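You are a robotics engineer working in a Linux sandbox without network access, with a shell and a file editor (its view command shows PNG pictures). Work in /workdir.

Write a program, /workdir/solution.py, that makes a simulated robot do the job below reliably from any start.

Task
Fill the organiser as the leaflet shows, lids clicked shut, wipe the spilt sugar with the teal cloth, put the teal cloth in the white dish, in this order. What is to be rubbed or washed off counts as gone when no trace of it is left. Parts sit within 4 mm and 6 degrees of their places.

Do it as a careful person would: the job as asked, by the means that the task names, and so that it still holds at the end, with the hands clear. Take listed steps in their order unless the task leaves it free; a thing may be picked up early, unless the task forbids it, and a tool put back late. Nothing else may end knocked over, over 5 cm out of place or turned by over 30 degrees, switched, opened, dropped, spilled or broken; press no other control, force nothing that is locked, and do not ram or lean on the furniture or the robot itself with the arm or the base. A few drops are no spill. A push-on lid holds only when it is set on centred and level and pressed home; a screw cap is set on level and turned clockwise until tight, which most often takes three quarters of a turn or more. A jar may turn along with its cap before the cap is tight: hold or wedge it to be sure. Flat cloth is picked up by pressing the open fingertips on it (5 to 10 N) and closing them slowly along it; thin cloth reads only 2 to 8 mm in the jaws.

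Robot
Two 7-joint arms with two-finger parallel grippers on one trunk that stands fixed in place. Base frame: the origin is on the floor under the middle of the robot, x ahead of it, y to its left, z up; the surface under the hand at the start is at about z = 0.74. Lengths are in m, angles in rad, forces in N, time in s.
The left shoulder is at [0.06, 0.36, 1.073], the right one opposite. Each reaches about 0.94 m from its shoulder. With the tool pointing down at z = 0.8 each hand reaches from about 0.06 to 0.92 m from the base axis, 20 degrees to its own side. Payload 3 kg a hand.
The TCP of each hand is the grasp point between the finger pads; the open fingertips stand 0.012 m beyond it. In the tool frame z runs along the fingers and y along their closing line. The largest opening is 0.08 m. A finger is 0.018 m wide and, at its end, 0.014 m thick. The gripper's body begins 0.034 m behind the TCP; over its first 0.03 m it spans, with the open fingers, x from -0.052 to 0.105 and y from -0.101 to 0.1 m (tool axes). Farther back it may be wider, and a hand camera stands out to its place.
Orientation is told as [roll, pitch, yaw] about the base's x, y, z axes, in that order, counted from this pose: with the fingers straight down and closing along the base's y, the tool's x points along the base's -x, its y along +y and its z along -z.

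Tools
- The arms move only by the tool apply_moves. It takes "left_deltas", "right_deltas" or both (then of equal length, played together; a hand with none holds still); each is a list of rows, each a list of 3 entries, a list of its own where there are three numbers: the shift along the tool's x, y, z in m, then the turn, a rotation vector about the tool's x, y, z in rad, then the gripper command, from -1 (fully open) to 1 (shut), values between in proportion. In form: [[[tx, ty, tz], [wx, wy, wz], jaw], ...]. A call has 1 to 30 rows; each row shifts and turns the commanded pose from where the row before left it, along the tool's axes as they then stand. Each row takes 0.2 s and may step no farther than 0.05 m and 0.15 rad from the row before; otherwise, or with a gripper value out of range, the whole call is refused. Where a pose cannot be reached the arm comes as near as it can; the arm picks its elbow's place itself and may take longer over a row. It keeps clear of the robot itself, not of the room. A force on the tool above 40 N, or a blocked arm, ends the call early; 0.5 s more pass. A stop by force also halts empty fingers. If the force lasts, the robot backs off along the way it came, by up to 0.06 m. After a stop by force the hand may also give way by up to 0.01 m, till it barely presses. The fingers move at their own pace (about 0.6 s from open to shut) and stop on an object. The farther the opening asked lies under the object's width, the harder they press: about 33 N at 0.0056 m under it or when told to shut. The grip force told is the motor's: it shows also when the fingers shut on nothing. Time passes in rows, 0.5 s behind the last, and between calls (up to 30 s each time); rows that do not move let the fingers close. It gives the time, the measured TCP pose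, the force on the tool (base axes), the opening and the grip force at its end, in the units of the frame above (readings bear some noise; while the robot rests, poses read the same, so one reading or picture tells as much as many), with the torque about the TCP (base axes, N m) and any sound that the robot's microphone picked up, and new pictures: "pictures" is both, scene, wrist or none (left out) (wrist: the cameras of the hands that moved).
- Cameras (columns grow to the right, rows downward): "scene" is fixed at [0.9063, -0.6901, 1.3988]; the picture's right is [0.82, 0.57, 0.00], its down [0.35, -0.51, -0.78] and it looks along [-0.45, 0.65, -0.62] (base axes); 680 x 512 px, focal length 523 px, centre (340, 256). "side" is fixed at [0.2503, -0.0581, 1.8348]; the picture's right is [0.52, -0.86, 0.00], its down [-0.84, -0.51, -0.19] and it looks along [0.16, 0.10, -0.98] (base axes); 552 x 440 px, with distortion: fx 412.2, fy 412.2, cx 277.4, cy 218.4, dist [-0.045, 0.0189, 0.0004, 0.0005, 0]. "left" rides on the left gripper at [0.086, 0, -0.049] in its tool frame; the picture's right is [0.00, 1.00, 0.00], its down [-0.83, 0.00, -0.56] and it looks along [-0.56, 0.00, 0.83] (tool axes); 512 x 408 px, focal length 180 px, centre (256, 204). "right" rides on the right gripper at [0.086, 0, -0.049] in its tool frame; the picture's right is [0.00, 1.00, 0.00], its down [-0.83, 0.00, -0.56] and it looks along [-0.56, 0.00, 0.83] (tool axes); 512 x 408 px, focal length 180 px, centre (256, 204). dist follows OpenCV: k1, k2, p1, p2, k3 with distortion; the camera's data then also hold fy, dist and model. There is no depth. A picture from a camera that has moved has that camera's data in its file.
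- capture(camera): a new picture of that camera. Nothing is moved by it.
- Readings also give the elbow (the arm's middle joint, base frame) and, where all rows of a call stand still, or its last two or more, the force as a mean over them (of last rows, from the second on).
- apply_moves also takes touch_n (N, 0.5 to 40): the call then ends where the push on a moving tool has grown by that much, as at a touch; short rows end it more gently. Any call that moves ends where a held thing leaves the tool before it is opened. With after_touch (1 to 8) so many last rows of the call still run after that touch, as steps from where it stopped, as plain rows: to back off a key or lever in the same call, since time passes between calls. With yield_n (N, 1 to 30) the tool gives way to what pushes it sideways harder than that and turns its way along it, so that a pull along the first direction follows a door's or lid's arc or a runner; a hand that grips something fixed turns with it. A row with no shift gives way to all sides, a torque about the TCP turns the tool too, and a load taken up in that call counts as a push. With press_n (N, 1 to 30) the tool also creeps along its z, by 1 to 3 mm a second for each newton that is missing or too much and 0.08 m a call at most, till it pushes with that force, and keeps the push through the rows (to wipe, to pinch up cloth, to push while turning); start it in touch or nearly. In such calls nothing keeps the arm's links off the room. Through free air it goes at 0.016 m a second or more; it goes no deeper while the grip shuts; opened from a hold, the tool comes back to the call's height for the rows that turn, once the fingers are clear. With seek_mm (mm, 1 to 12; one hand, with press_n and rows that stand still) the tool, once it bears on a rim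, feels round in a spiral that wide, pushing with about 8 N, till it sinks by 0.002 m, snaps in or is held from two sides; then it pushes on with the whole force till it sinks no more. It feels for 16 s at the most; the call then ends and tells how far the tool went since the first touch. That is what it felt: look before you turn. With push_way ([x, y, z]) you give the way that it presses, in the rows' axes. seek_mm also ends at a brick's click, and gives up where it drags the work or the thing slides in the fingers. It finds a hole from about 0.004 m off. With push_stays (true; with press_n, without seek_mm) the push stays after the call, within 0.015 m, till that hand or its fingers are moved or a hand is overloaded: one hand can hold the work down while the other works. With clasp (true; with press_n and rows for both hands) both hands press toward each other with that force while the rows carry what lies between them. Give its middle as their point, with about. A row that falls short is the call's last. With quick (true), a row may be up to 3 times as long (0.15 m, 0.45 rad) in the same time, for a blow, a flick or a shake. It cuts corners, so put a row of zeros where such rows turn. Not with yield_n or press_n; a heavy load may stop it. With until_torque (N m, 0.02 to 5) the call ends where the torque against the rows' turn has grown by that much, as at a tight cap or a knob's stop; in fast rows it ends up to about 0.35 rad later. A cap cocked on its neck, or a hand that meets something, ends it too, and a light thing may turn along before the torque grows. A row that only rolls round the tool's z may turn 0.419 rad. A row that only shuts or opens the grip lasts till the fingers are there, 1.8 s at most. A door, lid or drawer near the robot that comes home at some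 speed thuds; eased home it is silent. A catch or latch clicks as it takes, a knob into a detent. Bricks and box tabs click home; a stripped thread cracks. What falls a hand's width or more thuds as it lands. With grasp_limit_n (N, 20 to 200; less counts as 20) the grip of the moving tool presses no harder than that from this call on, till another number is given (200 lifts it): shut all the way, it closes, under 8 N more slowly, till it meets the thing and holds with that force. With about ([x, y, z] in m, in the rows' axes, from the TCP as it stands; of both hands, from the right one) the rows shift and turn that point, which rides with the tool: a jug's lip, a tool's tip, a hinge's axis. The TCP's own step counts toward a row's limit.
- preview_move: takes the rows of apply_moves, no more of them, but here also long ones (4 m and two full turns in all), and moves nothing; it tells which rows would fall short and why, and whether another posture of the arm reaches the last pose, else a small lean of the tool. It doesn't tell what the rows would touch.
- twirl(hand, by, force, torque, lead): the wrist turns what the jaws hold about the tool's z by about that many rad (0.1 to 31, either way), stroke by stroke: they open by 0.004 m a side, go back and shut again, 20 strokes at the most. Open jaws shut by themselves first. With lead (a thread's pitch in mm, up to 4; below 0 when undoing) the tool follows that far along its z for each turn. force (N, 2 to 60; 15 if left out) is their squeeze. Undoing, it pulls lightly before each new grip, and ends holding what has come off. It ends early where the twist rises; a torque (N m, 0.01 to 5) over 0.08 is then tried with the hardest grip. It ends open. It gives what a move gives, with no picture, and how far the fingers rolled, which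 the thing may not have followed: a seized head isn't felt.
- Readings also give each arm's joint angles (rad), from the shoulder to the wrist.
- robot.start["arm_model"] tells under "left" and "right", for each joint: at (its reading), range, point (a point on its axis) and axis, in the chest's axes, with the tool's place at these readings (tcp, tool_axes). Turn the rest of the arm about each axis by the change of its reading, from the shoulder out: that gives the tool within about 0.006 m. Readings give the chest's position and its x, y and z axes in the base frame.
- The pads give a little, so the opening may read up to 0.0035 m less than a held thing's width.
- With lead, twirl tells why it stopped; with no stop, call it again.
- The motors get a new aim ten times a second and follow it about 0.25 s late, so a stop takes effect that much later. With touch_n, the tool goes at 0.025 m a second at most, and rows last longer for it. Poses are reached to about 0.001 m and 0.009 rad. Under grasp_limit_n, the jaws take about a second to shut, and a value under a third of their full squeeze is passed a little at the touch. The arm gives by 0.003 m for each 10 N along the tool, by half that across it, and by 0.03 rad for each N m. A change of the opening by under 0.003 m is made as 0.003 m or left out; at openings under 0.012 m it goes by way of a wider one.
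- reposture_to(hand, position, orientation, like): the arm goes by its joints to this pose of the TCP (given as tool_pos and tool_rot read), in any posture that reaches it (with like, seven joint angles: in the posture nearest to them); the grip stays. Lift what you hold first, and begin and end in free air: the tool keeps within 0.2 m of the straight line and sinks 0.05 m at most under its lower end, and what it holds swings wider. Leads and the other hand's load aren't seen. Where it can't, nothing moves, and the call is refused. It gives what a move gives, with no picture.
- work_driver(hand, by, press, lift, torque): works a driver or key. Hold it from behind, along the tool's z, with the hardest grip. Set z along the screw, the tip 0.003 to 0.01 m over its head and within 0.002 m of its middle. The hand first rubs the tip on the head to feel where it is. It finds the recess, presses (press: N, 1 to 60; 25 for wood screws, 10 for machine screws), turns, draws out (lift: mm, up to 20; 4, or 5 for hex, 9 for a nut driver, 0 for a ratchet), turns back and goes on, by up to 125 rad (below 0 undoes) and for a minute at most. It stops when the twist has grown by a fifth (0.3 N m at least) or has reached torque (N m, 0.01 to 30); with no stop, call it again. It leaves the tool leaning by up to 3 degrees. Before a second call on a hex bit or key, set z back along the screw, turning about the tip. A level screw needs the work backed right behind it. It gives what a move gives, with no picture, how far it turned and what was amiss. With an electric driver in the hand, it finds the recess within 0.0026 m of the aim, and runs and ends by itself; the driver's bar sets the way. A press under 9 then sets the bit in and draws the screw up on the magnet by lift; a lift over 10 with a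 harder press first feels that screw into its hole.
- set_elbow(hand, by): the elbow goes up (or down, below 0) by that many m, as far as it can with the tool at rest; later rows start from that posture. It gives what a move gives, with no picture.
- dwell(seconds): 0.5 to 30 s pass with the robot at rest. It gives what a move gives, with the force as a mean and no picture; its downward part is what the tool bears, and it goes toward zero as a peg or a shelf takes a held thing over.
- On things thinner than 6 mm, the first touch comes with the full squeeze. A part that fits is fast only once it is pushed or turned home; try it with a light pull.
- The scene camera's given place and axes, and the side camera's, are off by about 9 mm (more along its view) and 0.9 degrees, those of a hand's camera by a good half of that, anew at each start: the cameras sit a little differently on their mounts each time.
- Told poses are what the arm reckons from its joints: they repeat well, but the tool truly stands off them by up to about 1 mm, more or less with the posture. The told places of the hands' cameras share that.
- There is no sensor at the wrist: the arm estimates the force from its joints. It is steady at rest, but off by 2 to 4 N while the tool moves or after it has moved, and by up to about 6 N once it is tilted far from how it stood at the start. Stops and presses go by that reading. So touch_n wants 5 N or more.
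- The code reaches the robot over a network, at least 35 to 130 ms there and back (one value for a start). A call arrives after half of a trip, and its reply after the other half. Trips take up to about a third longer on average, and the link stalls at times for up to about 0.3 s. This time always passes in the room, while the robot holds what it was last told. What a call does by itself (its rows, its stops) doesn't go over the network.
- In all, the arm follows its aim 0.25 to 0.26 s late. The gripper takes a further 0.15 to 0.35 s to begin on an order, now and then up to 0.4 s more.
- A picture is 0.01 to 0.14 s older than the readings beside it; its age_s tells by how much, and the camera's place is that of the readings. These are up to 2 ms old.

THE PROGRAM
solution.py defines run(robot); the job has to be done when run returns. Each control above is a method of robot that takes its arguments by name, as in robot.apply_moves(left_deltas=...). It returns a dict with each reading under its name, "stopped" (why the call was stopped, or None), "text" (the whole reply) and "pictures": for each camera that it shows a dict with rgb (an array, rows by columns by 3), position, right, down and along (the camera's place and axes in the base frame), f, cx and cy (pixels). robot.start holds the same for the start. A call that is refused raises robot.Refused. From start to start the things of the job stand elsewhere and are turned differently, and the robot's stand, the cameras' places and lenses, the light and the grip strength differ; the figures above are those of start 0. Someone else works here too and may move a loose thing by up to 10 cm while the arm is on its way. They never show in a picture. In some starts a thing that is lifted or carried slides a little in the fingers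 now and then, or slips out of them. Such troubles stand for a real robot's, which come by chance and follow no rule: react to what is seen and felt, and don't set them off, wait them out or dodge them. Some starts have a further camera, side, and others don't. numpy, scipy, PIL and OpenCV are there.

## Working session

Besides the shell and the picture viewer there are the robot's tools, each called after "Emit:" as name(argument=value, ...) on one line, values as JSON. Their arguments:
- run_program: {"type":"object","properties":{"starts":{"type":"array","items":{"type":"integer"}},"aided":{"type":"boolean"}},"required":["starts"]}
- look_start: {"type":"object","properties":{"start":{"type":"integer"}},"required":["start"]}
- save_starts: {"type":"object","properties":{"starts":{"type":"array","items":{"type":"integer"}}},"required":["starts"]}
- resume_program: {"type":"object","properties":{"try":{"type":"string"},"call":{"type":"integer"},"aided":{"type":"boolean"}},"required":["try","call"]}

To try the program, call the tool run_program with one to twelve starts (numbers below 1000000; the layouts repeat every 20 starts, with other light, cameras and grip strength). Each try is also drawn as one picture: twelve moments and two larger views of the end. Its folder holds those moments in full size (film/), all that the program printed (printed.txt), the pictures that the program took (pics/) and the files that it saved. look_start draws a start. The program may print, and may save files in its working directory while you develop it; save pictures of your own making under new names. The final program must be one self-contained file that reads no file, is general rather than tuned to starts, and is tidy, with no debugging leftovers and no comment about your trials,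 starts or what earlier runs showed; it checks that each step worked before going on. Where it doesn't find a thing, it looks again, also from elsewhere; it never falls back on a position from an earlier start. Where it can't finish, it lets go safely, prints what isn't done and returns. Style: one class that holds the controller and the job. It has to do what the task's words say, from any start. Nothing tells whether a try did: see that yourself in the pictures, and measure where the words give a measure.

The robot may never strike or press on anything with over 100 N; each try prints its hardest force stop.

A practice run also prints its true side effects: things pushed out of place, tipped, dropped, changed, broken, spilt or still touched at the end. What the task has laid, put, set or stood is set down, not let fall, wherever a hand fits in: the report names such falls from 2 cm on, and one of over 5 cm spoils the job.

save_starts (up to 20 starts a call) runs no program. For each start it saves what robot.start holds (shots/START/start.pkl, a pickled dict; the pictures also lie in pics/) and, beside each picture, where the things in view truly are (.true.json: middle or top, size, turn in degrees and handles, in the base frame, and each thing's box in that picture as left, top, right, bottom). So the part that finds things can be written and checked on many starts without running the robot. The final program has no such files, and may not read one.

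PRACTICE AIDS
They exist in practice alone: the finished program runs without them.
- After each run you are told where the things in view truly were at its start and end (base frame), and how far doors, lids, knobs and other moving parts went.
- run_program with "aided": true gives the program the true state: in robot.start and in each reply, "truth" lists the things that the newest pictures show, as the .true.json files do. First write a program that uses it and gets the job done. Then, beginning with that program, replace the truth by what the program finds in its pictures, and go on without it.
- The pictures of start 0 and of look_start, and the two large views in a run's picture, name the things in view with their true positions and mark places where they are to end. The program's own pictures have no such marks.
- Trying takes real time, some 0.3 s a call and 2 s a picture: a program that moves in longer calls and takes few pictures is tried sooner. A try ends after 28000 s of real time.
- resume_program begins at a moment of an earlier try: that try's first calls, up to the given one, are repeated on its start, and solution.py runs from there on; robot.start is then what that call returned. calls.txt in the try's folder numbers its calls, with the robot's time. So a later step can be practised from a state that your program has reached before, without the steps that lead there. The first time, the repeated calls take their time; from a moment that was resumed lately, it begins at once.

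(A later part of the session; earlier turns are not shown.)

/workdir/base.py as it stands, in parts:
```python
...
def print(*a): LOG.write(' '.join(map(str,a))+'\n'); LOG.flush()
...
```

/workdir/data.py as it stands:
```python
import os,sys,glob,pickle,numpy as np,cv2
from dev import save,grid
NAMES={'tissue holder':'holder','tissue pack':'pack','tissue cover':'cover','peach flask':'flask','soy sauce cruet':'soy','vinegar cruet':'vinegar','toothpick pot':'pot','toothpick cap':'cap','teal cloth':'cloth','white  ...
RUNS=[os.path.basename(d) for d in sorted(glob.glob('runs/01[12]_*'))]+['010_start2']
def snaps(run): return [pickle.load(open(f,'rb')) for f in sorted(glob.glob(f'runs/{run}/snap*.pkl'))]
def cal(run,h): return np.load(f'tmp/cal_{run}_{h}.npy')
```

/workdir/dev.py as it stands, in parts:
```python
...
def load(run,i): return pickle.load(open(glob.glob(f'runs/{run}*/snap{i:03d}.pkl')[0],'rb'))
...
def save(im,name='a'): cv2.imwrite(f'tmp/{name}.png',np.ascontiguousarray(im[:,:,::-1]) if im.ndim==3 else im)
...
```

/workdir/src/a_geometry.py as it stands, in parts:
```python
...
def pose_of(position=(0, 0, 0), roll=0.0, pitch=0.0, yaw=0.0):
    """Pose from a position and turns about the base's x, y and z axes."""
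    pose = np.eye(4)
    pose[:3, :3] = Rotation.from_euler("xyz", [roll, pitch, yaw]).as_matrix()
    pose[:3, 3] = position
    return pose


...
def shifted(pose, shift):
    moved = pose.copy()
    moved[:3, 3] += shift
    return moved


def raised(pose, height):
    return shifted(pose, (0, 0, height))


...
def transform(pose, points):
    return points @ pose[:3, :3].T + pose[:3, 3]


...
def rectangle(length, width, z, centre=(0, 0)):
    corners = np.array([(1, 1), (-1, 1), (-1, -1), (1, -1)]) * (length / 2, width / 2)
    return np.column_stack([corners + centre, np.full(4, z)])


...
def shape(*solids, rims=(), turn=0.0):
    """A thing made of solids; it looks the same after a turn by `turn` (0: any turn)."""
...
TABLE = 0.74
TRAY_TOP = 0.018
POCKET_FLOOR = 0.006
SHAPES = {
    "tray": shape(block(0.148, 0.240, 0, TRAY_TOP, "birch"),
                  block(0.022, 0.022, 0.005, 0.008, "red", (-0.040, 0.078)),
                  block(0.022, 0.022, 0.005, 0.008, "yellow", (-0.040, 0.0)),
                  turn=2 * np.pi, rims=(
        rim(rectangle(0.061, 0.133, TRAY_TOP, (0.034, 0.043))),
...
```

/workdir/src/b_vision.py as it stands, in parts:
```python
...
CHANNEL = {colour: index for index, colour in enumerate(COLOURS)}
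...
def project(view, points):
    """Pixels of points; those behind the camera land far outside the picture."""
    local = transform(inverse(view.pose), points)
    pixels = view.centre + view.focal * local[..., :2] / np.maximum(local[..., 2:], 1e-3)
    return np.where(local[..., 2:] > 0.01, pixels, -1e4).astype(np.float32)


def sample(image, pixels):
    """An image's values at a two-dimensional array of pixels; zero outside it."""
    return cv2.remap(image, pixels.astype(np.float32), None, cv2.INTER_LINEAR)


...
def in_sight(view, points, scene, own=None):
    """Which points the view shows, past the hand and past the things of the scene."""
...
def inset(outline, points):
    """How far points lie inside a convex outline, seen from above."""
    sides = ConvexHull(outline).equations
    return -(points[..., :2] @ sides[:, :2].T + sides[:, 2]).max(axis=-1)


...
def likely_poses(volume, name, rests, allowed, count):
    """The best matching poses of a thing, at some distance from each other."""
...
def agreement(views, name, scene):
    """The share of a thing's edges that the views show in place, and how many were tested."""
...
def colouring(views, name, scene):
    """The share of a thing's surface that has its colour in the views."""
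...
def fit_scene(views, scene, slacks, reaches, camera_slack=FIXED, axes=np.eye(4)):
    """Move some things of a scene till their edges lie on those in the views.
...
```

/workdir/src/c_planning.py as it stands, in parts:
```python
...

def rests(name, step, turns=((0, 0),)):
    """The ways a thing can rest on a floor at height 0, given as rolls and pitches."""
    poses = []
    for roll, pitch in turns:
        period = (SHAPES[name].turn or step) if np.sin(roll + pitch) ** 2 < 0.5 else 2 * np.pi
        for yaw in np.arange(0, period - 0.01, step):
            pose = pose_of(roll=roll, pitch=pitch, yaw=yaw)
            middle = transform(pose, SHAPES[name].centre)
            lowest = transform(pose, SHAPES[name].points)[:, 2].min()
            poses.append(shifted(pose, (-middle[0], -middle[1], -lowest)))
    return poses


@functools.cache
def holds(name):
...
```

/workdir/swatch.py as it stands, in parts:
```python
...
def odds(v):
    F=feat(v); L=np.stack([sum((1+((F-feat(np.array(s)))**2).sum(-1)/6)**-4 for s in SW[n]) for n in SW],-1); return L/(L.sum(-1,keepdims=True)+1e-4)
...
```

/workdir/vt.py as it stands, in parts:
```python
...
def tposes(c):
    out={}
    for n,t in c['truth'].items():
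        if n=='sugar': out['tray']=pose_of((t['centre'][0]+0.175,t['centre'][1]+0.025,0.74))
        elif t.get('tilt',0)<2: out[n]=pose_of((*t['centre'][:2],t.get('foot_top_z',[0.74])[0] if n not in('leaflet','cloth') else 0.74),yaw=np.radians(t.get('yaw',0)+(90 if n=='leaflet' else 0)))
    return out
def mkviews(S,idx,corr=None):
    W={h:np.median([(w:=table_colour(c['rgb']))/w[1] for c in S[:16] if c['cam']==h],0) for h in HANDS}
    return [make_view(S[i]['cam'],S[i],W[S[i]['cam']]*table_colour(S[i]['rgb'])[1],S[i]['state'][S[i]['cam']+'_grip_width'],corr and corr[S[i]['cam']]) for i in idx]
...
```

View /workdir/tmp/a.png

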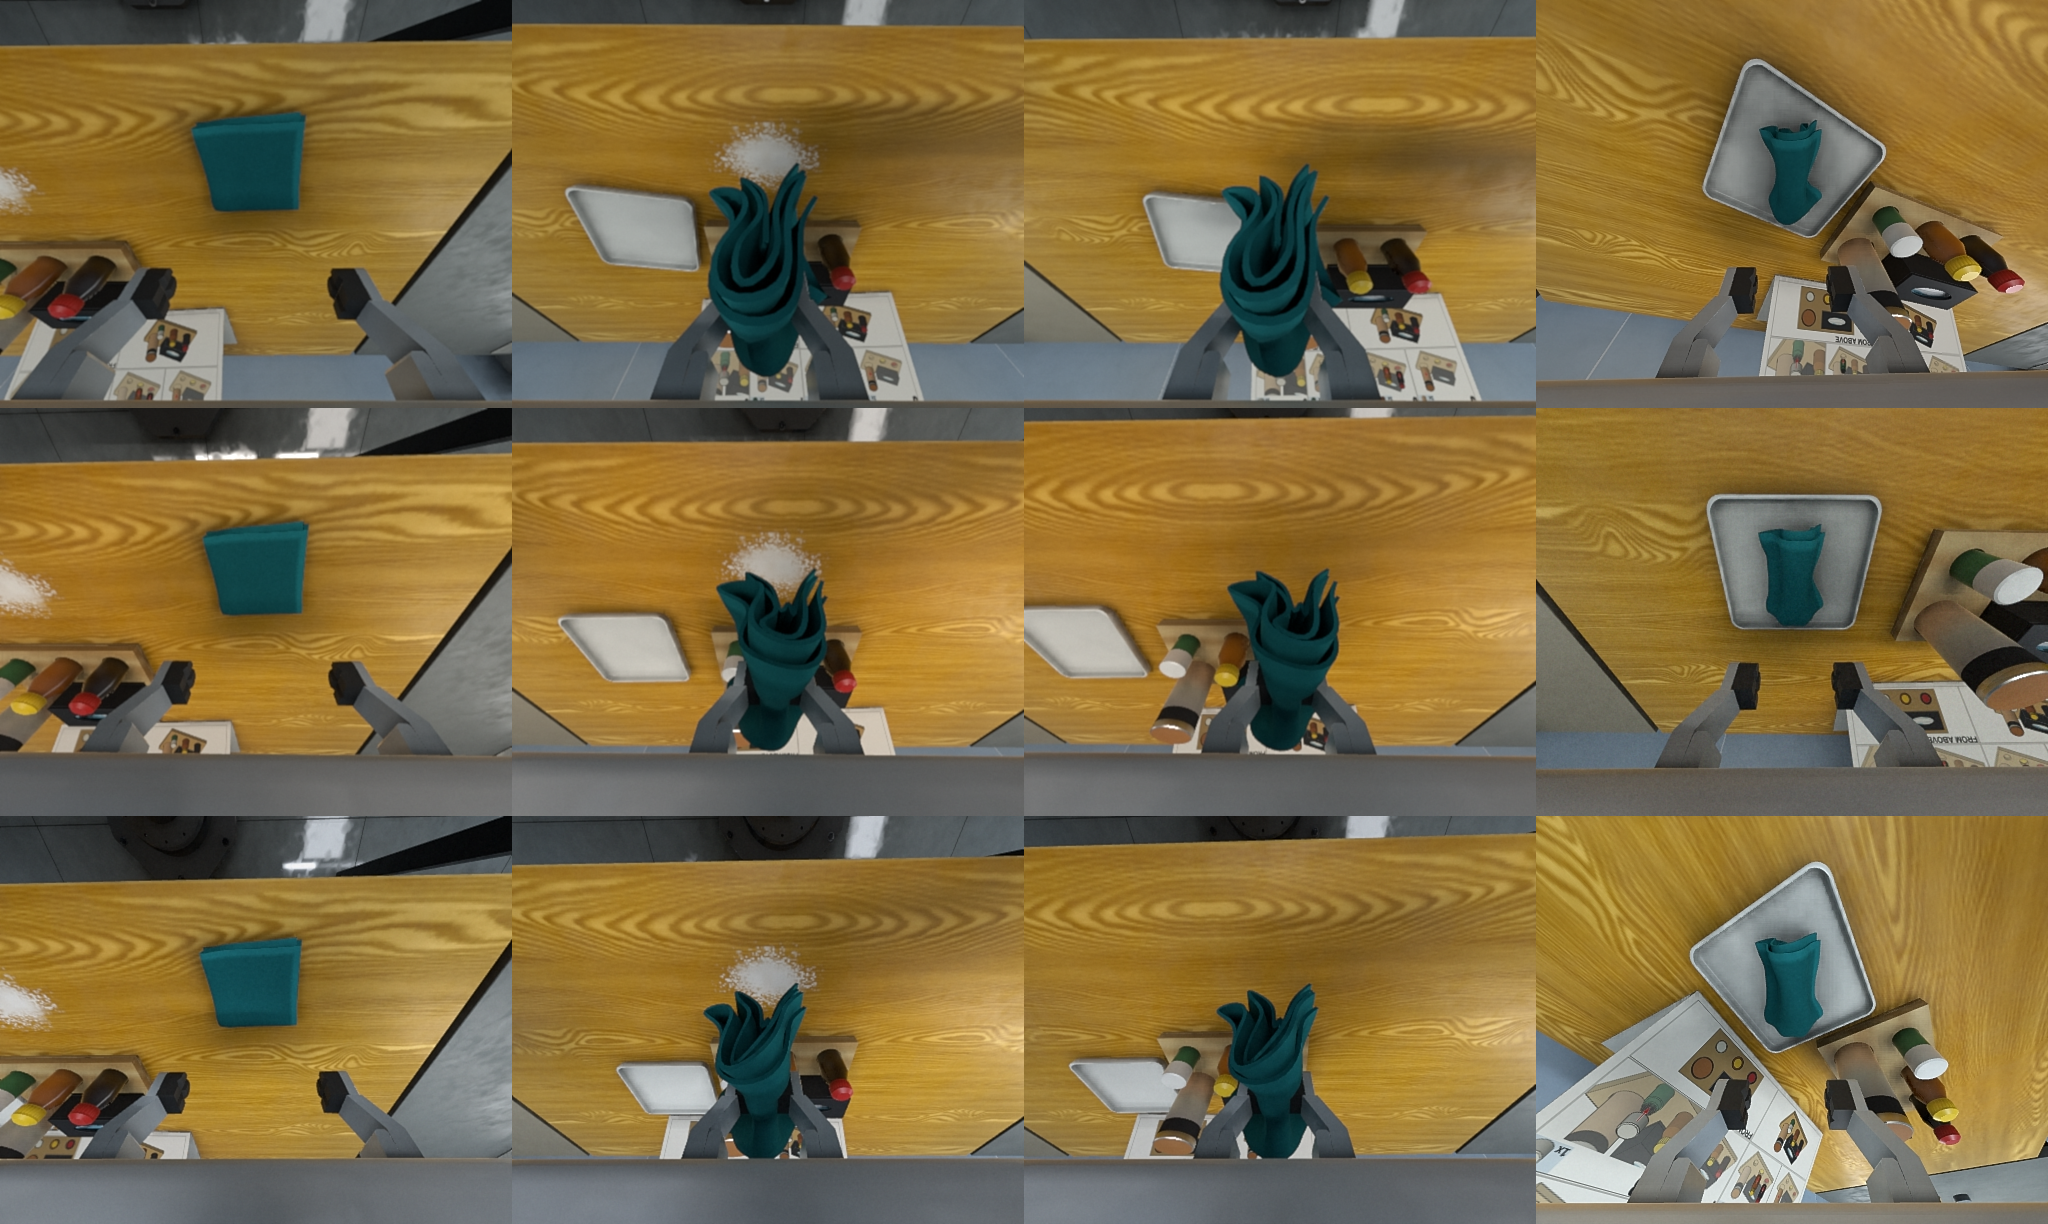

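```bash
cd /workdir && df -h . | tail -1; du -sh runs; grep -h -E "CLICK|depth seek|MOVED|SLID|LOST" runs/01[012]_*/log.txt | cut -c1-150 | sort | uniq -c | sort -k2 | head -70; grep -h "^depth" runs/01[012]_*/log.txt | awk '{print $2, $3}' | sort | awk '{a[$1]=a[$1]" "$2} END{for(k in a) print k, a[k]}'; ls runs/012_start24 | head -20; grep -h -o "\['[^]]*\]" runs/01[012]_*/log.txt | grep -v centre | cut -c1-160 | sed 's/[0-9.]\+/N/g' | sort | uniq -c | sort -rn | head
```

```text
/dev/vda        252G  2.5G   79G   4% /
978M	runs
      1   MOVED cloth [0.428, 0.341, 0.745] [0.409, 0.203, 0.754] None t 138.7
      1   MOVED cover [0.358, 0.514, 1.067] [0.359, 0.495, 0.778] 0 t 168.1
      1   MOVED cover [0.548, -0.032, 0.894] [0.358, 0.514, 1.067] 0 t 163.8
      1   MOVED cover [0.647, 0.068, 0.894] [0.46, 0.141, 0.762] 180 t 138.7
      1   MOVED holder [0.358, 0.514, 1.044] [0.359, 0.495, 0.755] 0 t 168.1
      1   MOVED holder [0.548, -0.032, 0.871] [0.358, 0.514, 1.044] 0 t 163.8
      1   MOVED holder [0.553, -0.032, 0.764] [0.547, -0.031, 0.87] 0 t 156.6
      1   MOVED holder [0.648, 0.068, 0.871] [0.46, 0.141, 0.785] 180 t 138.7
      1   MOVED holder [0.653, 0.067, 0.763] [0.648, 0.068, 0.871] 0 t 131.5
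      1   MOVED pack [0.358, 0.515, 1.056] [0.359, 0.496, 0.767] 0 t 168.1
      1   MOVED pack [0.549, -0.031, 0.883] [0.358, 0.515, 1.056] 0 t 163.8
      1   MOVED pack [0.551, -0.032, 0.776] [0.549, -0.031, 0.882] 0 t 156.6
      1   MOVED pack [0.554, -0.032, 0.773] [0.551, -0.032, 0.776] 6 t 155.4
      1   MOVED pack [0.648, 0.068, 0.883] [0.46, 0.14, 0.767] 180 t 138.7
      1   MOVED pack [0.651, 0.068, 0.775] [0.648, 0.068, 0.883] 0 t 131.5
      1 CLICK cap True 15 [0.0, 1.0, 10.4]
      1 CLICK cap True 20 [-0.9, 2.5, 15.8]
      1 CLICK cap True 20 [-2.6, 4.2, 14.2]
      1 CLICK cap True 20 [-4.2, 5.5, 15.0]
      1 CLICK cap True 25 [-3.5, 1.2, 19.2]
      1 CLICK cap True 30 [-3.5, 4.9, 25.4]
      1 CLICK cap True 30 [-5.2, -0.4, 22.9]
      1 CLICK cap True 30 [-5.6, 7.6, 24.0]
      1 CLICK cap True 30 [-8.9, 9.6, 30.1]
      1 CLICK cap True 30 [0.2, -1.7, 23.1]
      1 CLICK cover False 30 [-2.0, 2.6, 4.2]
      1 CLICK cover False 30 [-4.3, -5.9, 34.6]
      1 CLICK cover False 30 [1.5, 0.5, 3.9]
      1 CLICK cover True 20 [-0.7, 1.4, 12.5]
      1 CLICK cover True 20 [-1.1, 1.3, 14.4]
      1 CLICK cover True 25 [-2.1, 2.3, 18.9]
      1 CLICK cover True 25 [-2.9, 2.4, 19.0]
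      1 CLICK cover True 25 [-4.3, 1.5, 17.9]
      1 CLICK cover True 25 [-7.2, 5.1, 18.3]
      1 CLICK cover True 30 [-7.0, 4.1, 22.2]
      1 CLICK cover True 30 [-7.9, 2.5, 23.3]
      1 LOST cover {'name': 'tissue cover', 'centre': [0.396, 0.184, 0.762], 'size': [0.131, 0.059, 0.044], 'yaw': -76.0, 'tilt': 0, 'foot_top_z': [0.74, 0.78
      1 LOST flask {'name': 'peach flask', 'centre': [0.549, -0.092, 0.8], 'size': [0.056, 0.056, 0.12], 'yaw': 102.0, 'tilt': 0, 'foot_top_z': [0.74, 0.86]}
      1 LOST holder {'name': 'tissue holder', 'centre': [0.56, 0.041, 0.773], 'size': [0.131, 0.059, 0.03], 'yaw': 52.0, 'tilt': 0, 'foot_top_z': [0.758, 0.78
      1 LOST holder {'name': 'tissue holder', 'centre': [0.734, 0.224, 0.755], 'size': [0.131, 0.059, 0.03], 'yaw': -41.0, 'tilt': 0, 'foot_top_z': [0.74, 0.7
      1 LOST soy {'name': 'soy sauce cruet', 'centre': [0.356, -0.114, 0.76], 'size': [0.04, 0.04, 0.086], 'yaw': 84.0, 'tilt': 90, 'foot_top_z': [0.734, 0.78
soy  -0.0 -0.0001 -0.0001 -0.0001 -0.0002 -0.0004 0.0001 0.0001 0.0001 0.0004 0.0011
cap  0.001 0.001 0.0011 0.0012 0.0012 0.0012 0.0013 0.0014 0.0014 0.0014 0.0015
flask  -0.0 -0.0 -0.0001 -0.0002 0.0 0.0001 0.0001 0.0001 0.0001 0.0002 0.0003
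vinegar  -0.0001 -0.0001 -0.0002 -0.0003 0.0001 0.0001 0.0001 0.0001 0.0002 0.0002 0.0003
pot  -0.0002 0.0 0.0 0.0 0.0 0.0 0.0 0.0001 0.0001 0.0001 0.0009
pack  -0.003 -0.0031 -0.0031 0.0006 0.0007 0.0009 0.0009 0.001 0.0011 0.0011 0.0012 0.0012
holder  -0.0 -0.0005 0.0001 0.0001 0.0001 0.0002 0.0002 0.0003 0.0004
cover  -0.0036 -0.0037 -0.0044 0.001 0.0011 0.0011 0.0011 0.0013 0.0013 0.0013 0.0013
calls.txt
film
film.png
log.txt
pics
printed.txt
snap000.pkl
snap001.pkl
snap002.pkl
snap003.pkl
snap004.pkl
snap005.pkl
snap006.pkl
snap007.pkl
snap008.pkl
snap009.pkl
snap010.pkl
snap011.pkl
snap012.pkl
snap013.pkl
     19 ['heard: snap']
      4 ['stopped in row N (right hand): the held thing left the tool; the commanded pose is now the measured one']
      3 ['stopped in row N (left hand): the held thing left the tool; the commanded pose is now the measured one']
      2 ['stopped in row N (left hand): the force on the tool passed its limit at N N (the readings are from after the stop); the commanded pose is now the measured on
      2 ['left hand out of reach, approached as far as the arm can: row N (row N: joint N, N at its end (N is at the shoulder); short by N m and N rad)']
      2 ['heard: thud']
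      1 ['stopped in row N (right hand): the force on the tool passed its limit at N N (the readings are from after the stop); the commanded pose is now the measured o
      1 ['left hand out of reach, approached as far as the arm can: row N (row N: joint N at its end (N is at the shoulder); short by N m and N rad)']
```

```bash
cd /workdir && cat >> src/b_vision.py <<'E'


# ------------------------------------------------------------------ finding things

WORKSPACE = np.array([(0.15, -0.85, TABLE), (1.25, 0.85, TABLE + 0.14)])
UPRIGHT = ((0, 0),)
TOPPLED = ((np.pi / 2, 0), (0, np.pi / 2), (np.pi, 0))
LOOSE = (0.008, 0.008, 0.008, 0.2, 0.2, 0.2)
CONVINCING = 0.13


def rests(name, step, turns=UPRIGHT):
    """The ways a thing can rest on a floor at height 0, given as rolls and pitches."""
    poses = []
    for roll, pitch in turns:
        period = (SHAPES[name].turn or step) if np.sin(roll + pitch) ** 2 < 0.5 else 2 * np.pi
        for yaw in np.arange(0, period - 0.01, step):
            pose = pose_of(roll=roll, pitch=pitch, yaw=yaw)
            middle = transform(pose, SHAPES[name].centre)
            lowest = transform(pose, SHAPES[name].points)[:, 2].min()
            poses.append(shifted(pose, (-middle[0], -middle[1], -lowest)))
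    return poses


def resting_slack(name, pose, shift):
    """How far a thing may be off from a pose while it keeps resting as it does there."""
    steepness = np.abs(pose[2, :3])
    if max(steepness.max(), 1 - steepness[2]) < 0.9995:
        return np.array(LOOSE) * shift / LOOSE[0]
    spun = SHAPES[name].turn or steepness[2] < 0.5
    return shift, shift, 0, 0, 0, 20 * shift * bool(spun)


def evidence(views, name, scene):
    """How well the views bear out a thing's pose, by its edges and its colours."""
    return agreement(views, name, scene)[0] * colouring(views, name, scene)


def refit(views, name, scene, slack, reaches=(4, 3, 2, 2), axes=np.eye(4)):
    """The evidence for a thing's fitted pose, and that pose."""
    scene = fit_scene(views, scene, {name: slack}, reaches, axes=axes)[0]
    return evidence(views, name, scene), scene[name]


def open_ground(volume, views, scene, table, height):
    """Which of a volume's places lie over the table and show at this height in two views."""
    places = volume.grid.reshape(-1, 3) + (0, 0, height)
    seen = sum(np.concatenate([in_sight(view, part, scene) for part in np.array_split(places, 4)])
               .astype(int) for view in views)
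    return (seen.reshape(volume.grid.shape[:2]) >= 2) & (inset(table, volume.grid) > 0.005)


def find_standing(views, volume, name, scene, table):
    """Evidence and pose for each place where a thing may be standing on the table."""
    allowed = open_ground(volume, views, scene, table, 0.005)
    if name in ("tray", "leaflet"):
        facing = [pose_of(yaw=yaw) for yaw in np.arange(-0.7, 0.71, 0.035)]
        poses, reaches = likely_poses(volume, name, facing, allowed, 3), (8, 6, 4, 3, 2)
    else:
        poses = likely_poses(volume, name, rests(name, np.pi / 18), allowed, 8)
        reaches = (4, 3, 2, 2)
    return [refit(views, name, {**scene, name: pose}, resting_slack(name, pose, 0.01), reaches)
            for pose in poses]


def find_fallen(views, volume, name, scene, table):
    """Evidence and pose for each way in which a dropped part may have come to rest."""
    allowed, found = open_ground(volume, views, scene, table, 0.03), []
    for turn, level in itertools.product(UPRIGHT + TOPPLED, (0, POCKET_FLOOR, TRAY_TOP)):
        ways = [raised(pose, level) for pose in rests(name, np.pi / 12, (turn,))]
        on_tray = inset(transform(scene["tray"], rectangle(0.148, 0.240, 0))[:, :2], volume.grid) > 0
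        for pose in likely_poses(volume, name, ways, allowed & (on_tray | (level == 0)), 2):
            prior = 1 if turn in UPRIGHT else 0.9
            trial = {**scene, name: pose}
            score, trial[name] = refit(views, name, trial, resting_slack(name, pose, 0.01), (6, 4, 3, 2))
            found.append((score * prior, trial[name]))
            score, pose = refit(views, name, trial, LOOSE, (9, 7, 5, 4, 3, 2, 2))
            found.append((score * prior * 0.8, pose))
    return found


def plan_view(view, centre, size, height, step):
    """The points of a level square round a centre, and their pixels in a view."""
    marks = np.arange(-size / 2, size / 2, step)
    grid = np.stack(np.meshgrid(centre[0] + marks, centre[1] + marks, [height], indexing="ij"), -1)
    return grid[:, :, 0], project(view, grid[:, :, 0])


def find_cloth(views, centre, size):
    """The pose of the largest teal patch near a centre, with its x axis along the longer side."""
    total = 0
    for view in views:
        grid, pixels = plan_view(view, centre, size, TABLE + 0.012, 0.004)
        total += sample(np.dstack([view.odds[..., CHANNEL["teal"]] * view.clear, view.clear]), pixels)
    teal = (total[..., 0] / (total[..., 1] + 0.05) > 0.6).astype(np.uint8)
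    count, labels, stats, _ = cv2.connectedComponentsWithStats(teal)
    if count < 2 or stats[1:, cv2.CC_STAT_AREA].max() < 120:
        return None
    patch = grid[labels == 1 + stats[1:, cv2.CC_STAT_AREA].argmax(), :2]
    _, (length, width), angle = cv2.minAreaRect(np.float32(1000 * patch))
    return pose_of((*patch.mean(axis=0), TABLE), yaw=np.radians(angle + 90 * (width > length)))
E
python - <<'E'
import re
p='/workdir/src/c_planning.py'; s=open(p).read()
a=s.index('def rests('); b=s.index('@functools.cache')
s=s[:a]+s[b:]
open(p,'w').write(s)
E
cat > tmp/s2.py <<'E'
import sys; sys.path.insert(0,'.')
from vt import *
C=pickle.load(open('tmp/traycal.pkl','rb'))
ims=[]
for run in RUNS:
    S=snaps(run); row=[]
    for i,c in enumerate(S):
        if c['tag'] in('end','sugar after','cloth again'):
            v=mkviews(S,[i],C[run])[0]; sc=tposes(c); cen=sc['tray'][:3,3]-(0.175,0.025,0)
            g,px=plan_view(v,cen,0.24,TABLE,0.001)
            im=sample(v.image,px); row.append(np.clip(im*1.2,0,255).astype(np.uint8))
    if len(row)>=2: ims+=row[:2]
save(grid(ims,6))
E
python tmp/s2.py
```

```text
(no output)
```

View /workdir/tmp/a.png

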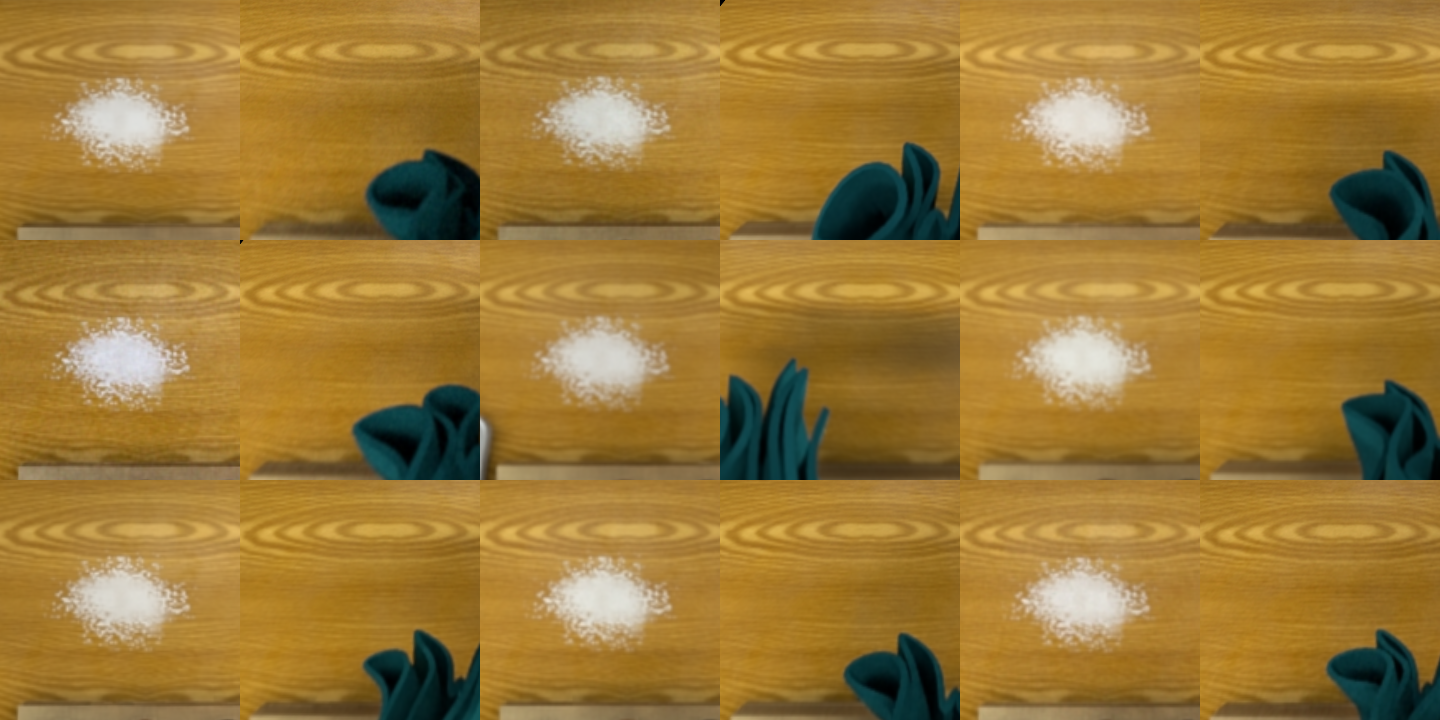

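```bash
cd /workdir && cat > tmp/s2.py <<'E'
import sys; sys.path.insert(0,'.')
from vt import *
C=pickle.load(open('tmp/traycal.pkl','rb'))
ims=[]
for run in RUNS:
    S=snaps(run); row=[]; out=[]
    for i,c in enumerate(S):
        if c['tag'] in('end','sugar after'):
            v=mkviews(S,[i],C[run])[0]; sc=tposes(c); cen=sc['tray'][:3,3]-(0.175,0.025,0)
            g,px=plan_view(v,cen,0.18,TABLE,0.001)
            im=sample(v.image,px); r,gr,b=np.moveaxis(im,-1,0)
            teal=cv2.dilate((r<0.9*gr).astype(np.uint8)|(r<50),np.ones((13,13),np.uint8))>0
            pale=b/(r+10); pale[teal]=np.median(pale)
            th=pale-cv2.medianBlur((pale*200).clip(0,255).astype(np.uint8),21)/200
            th[teal]=0
            out.append('%s pale med %.2f max %.2f tophat max %.3f n>.06 %d n>.1 %d'%(c['tag'][-5:],np.median(pale),pale.max(),th.max(),(th>0.06).sum(),(th>0.1).sum()))
            row.append(np.clip(th*1000+40,0,255).astype(np.uint8))
    print(run,' | '.join(out))
    if len(row)>=2: ims+=row[:2]
save(cv2.resize(grid(ims,6),None,fx=1.3,fy=1.3))
E
python tmp/s2.py
```

```text
011_start1 end pale med 0.33 max 0.94 tophat max 0.272 n>.06 1731 n>.1 691 | after pale med 0.23 max 0.38 tophat max 0.103 n>.06 234 n>.1 1
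011_start10 
011_start6 end pale med 0.33 max 0.94 tophat max 0.263 n>.06 1652 n>.1 668 | after pale med 0.24 max 0.39 tophat max 0.093 n>.06 286 n>.1 0
012_start23 end pale med 0.35 max 0.91 tophat max 0.258 n>.06 1385 n>.1 523 | after pale med 0.22 max 0.38 tophat max 0.102 n>.06 257 n>.1 1
012_start24 end pale med 0.33 max 1.01 tophat max 0.332 n>.06 2282 n>.1 968 | after pale med 0.23 max 0.38 tophat max 0.090 n>.06 236 n>.1 0
012_start25 end pale med 0.32 max 0.92 tophat max 0.257 n>.06 1430 n>.1 540 | after pale med 0.25 max 0.39 tophat max 0.088 n>.06 156 n>.1 0
012_start27 end pale med 0.33 max 0.92 tophat max 0.242 n>.06 1311 n>.1 460 | after pale med 0.22 max 0.37 tophat max 0.096 n>.06 255 n>.1 0
012_start28 end pale med 0.32 max 0.91 tophat max 0.268 n>.06 1680 n>.1 671 | after pale med 0.22 max 0.37 tophat max 0.091 n>.06 248 n>.1 0
012_start29 end pale med 0.33 max 0.92 tophat max 0.267 n>.06 1483 n>.1 576 | after pale med 0.22 max 0.37 tophat max 0.097 n>.06 259 n>.1 0
012_start31 end pale med 0.34 max 0.91 tophat max 0.254 n>.06 1485 n>.1 556 | after pale med 0.23 max 0.38 tophat max 0.103 n>.06 305 n>.1 2
012_start32 end pale med 0.35 max 0.93 tophat max 0.269 n>.06 1623 n>.1 701
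010_start2 end pale med 0.32 max 0.92 tophat max 0.256 n>.06 1597 n>.1 631
```

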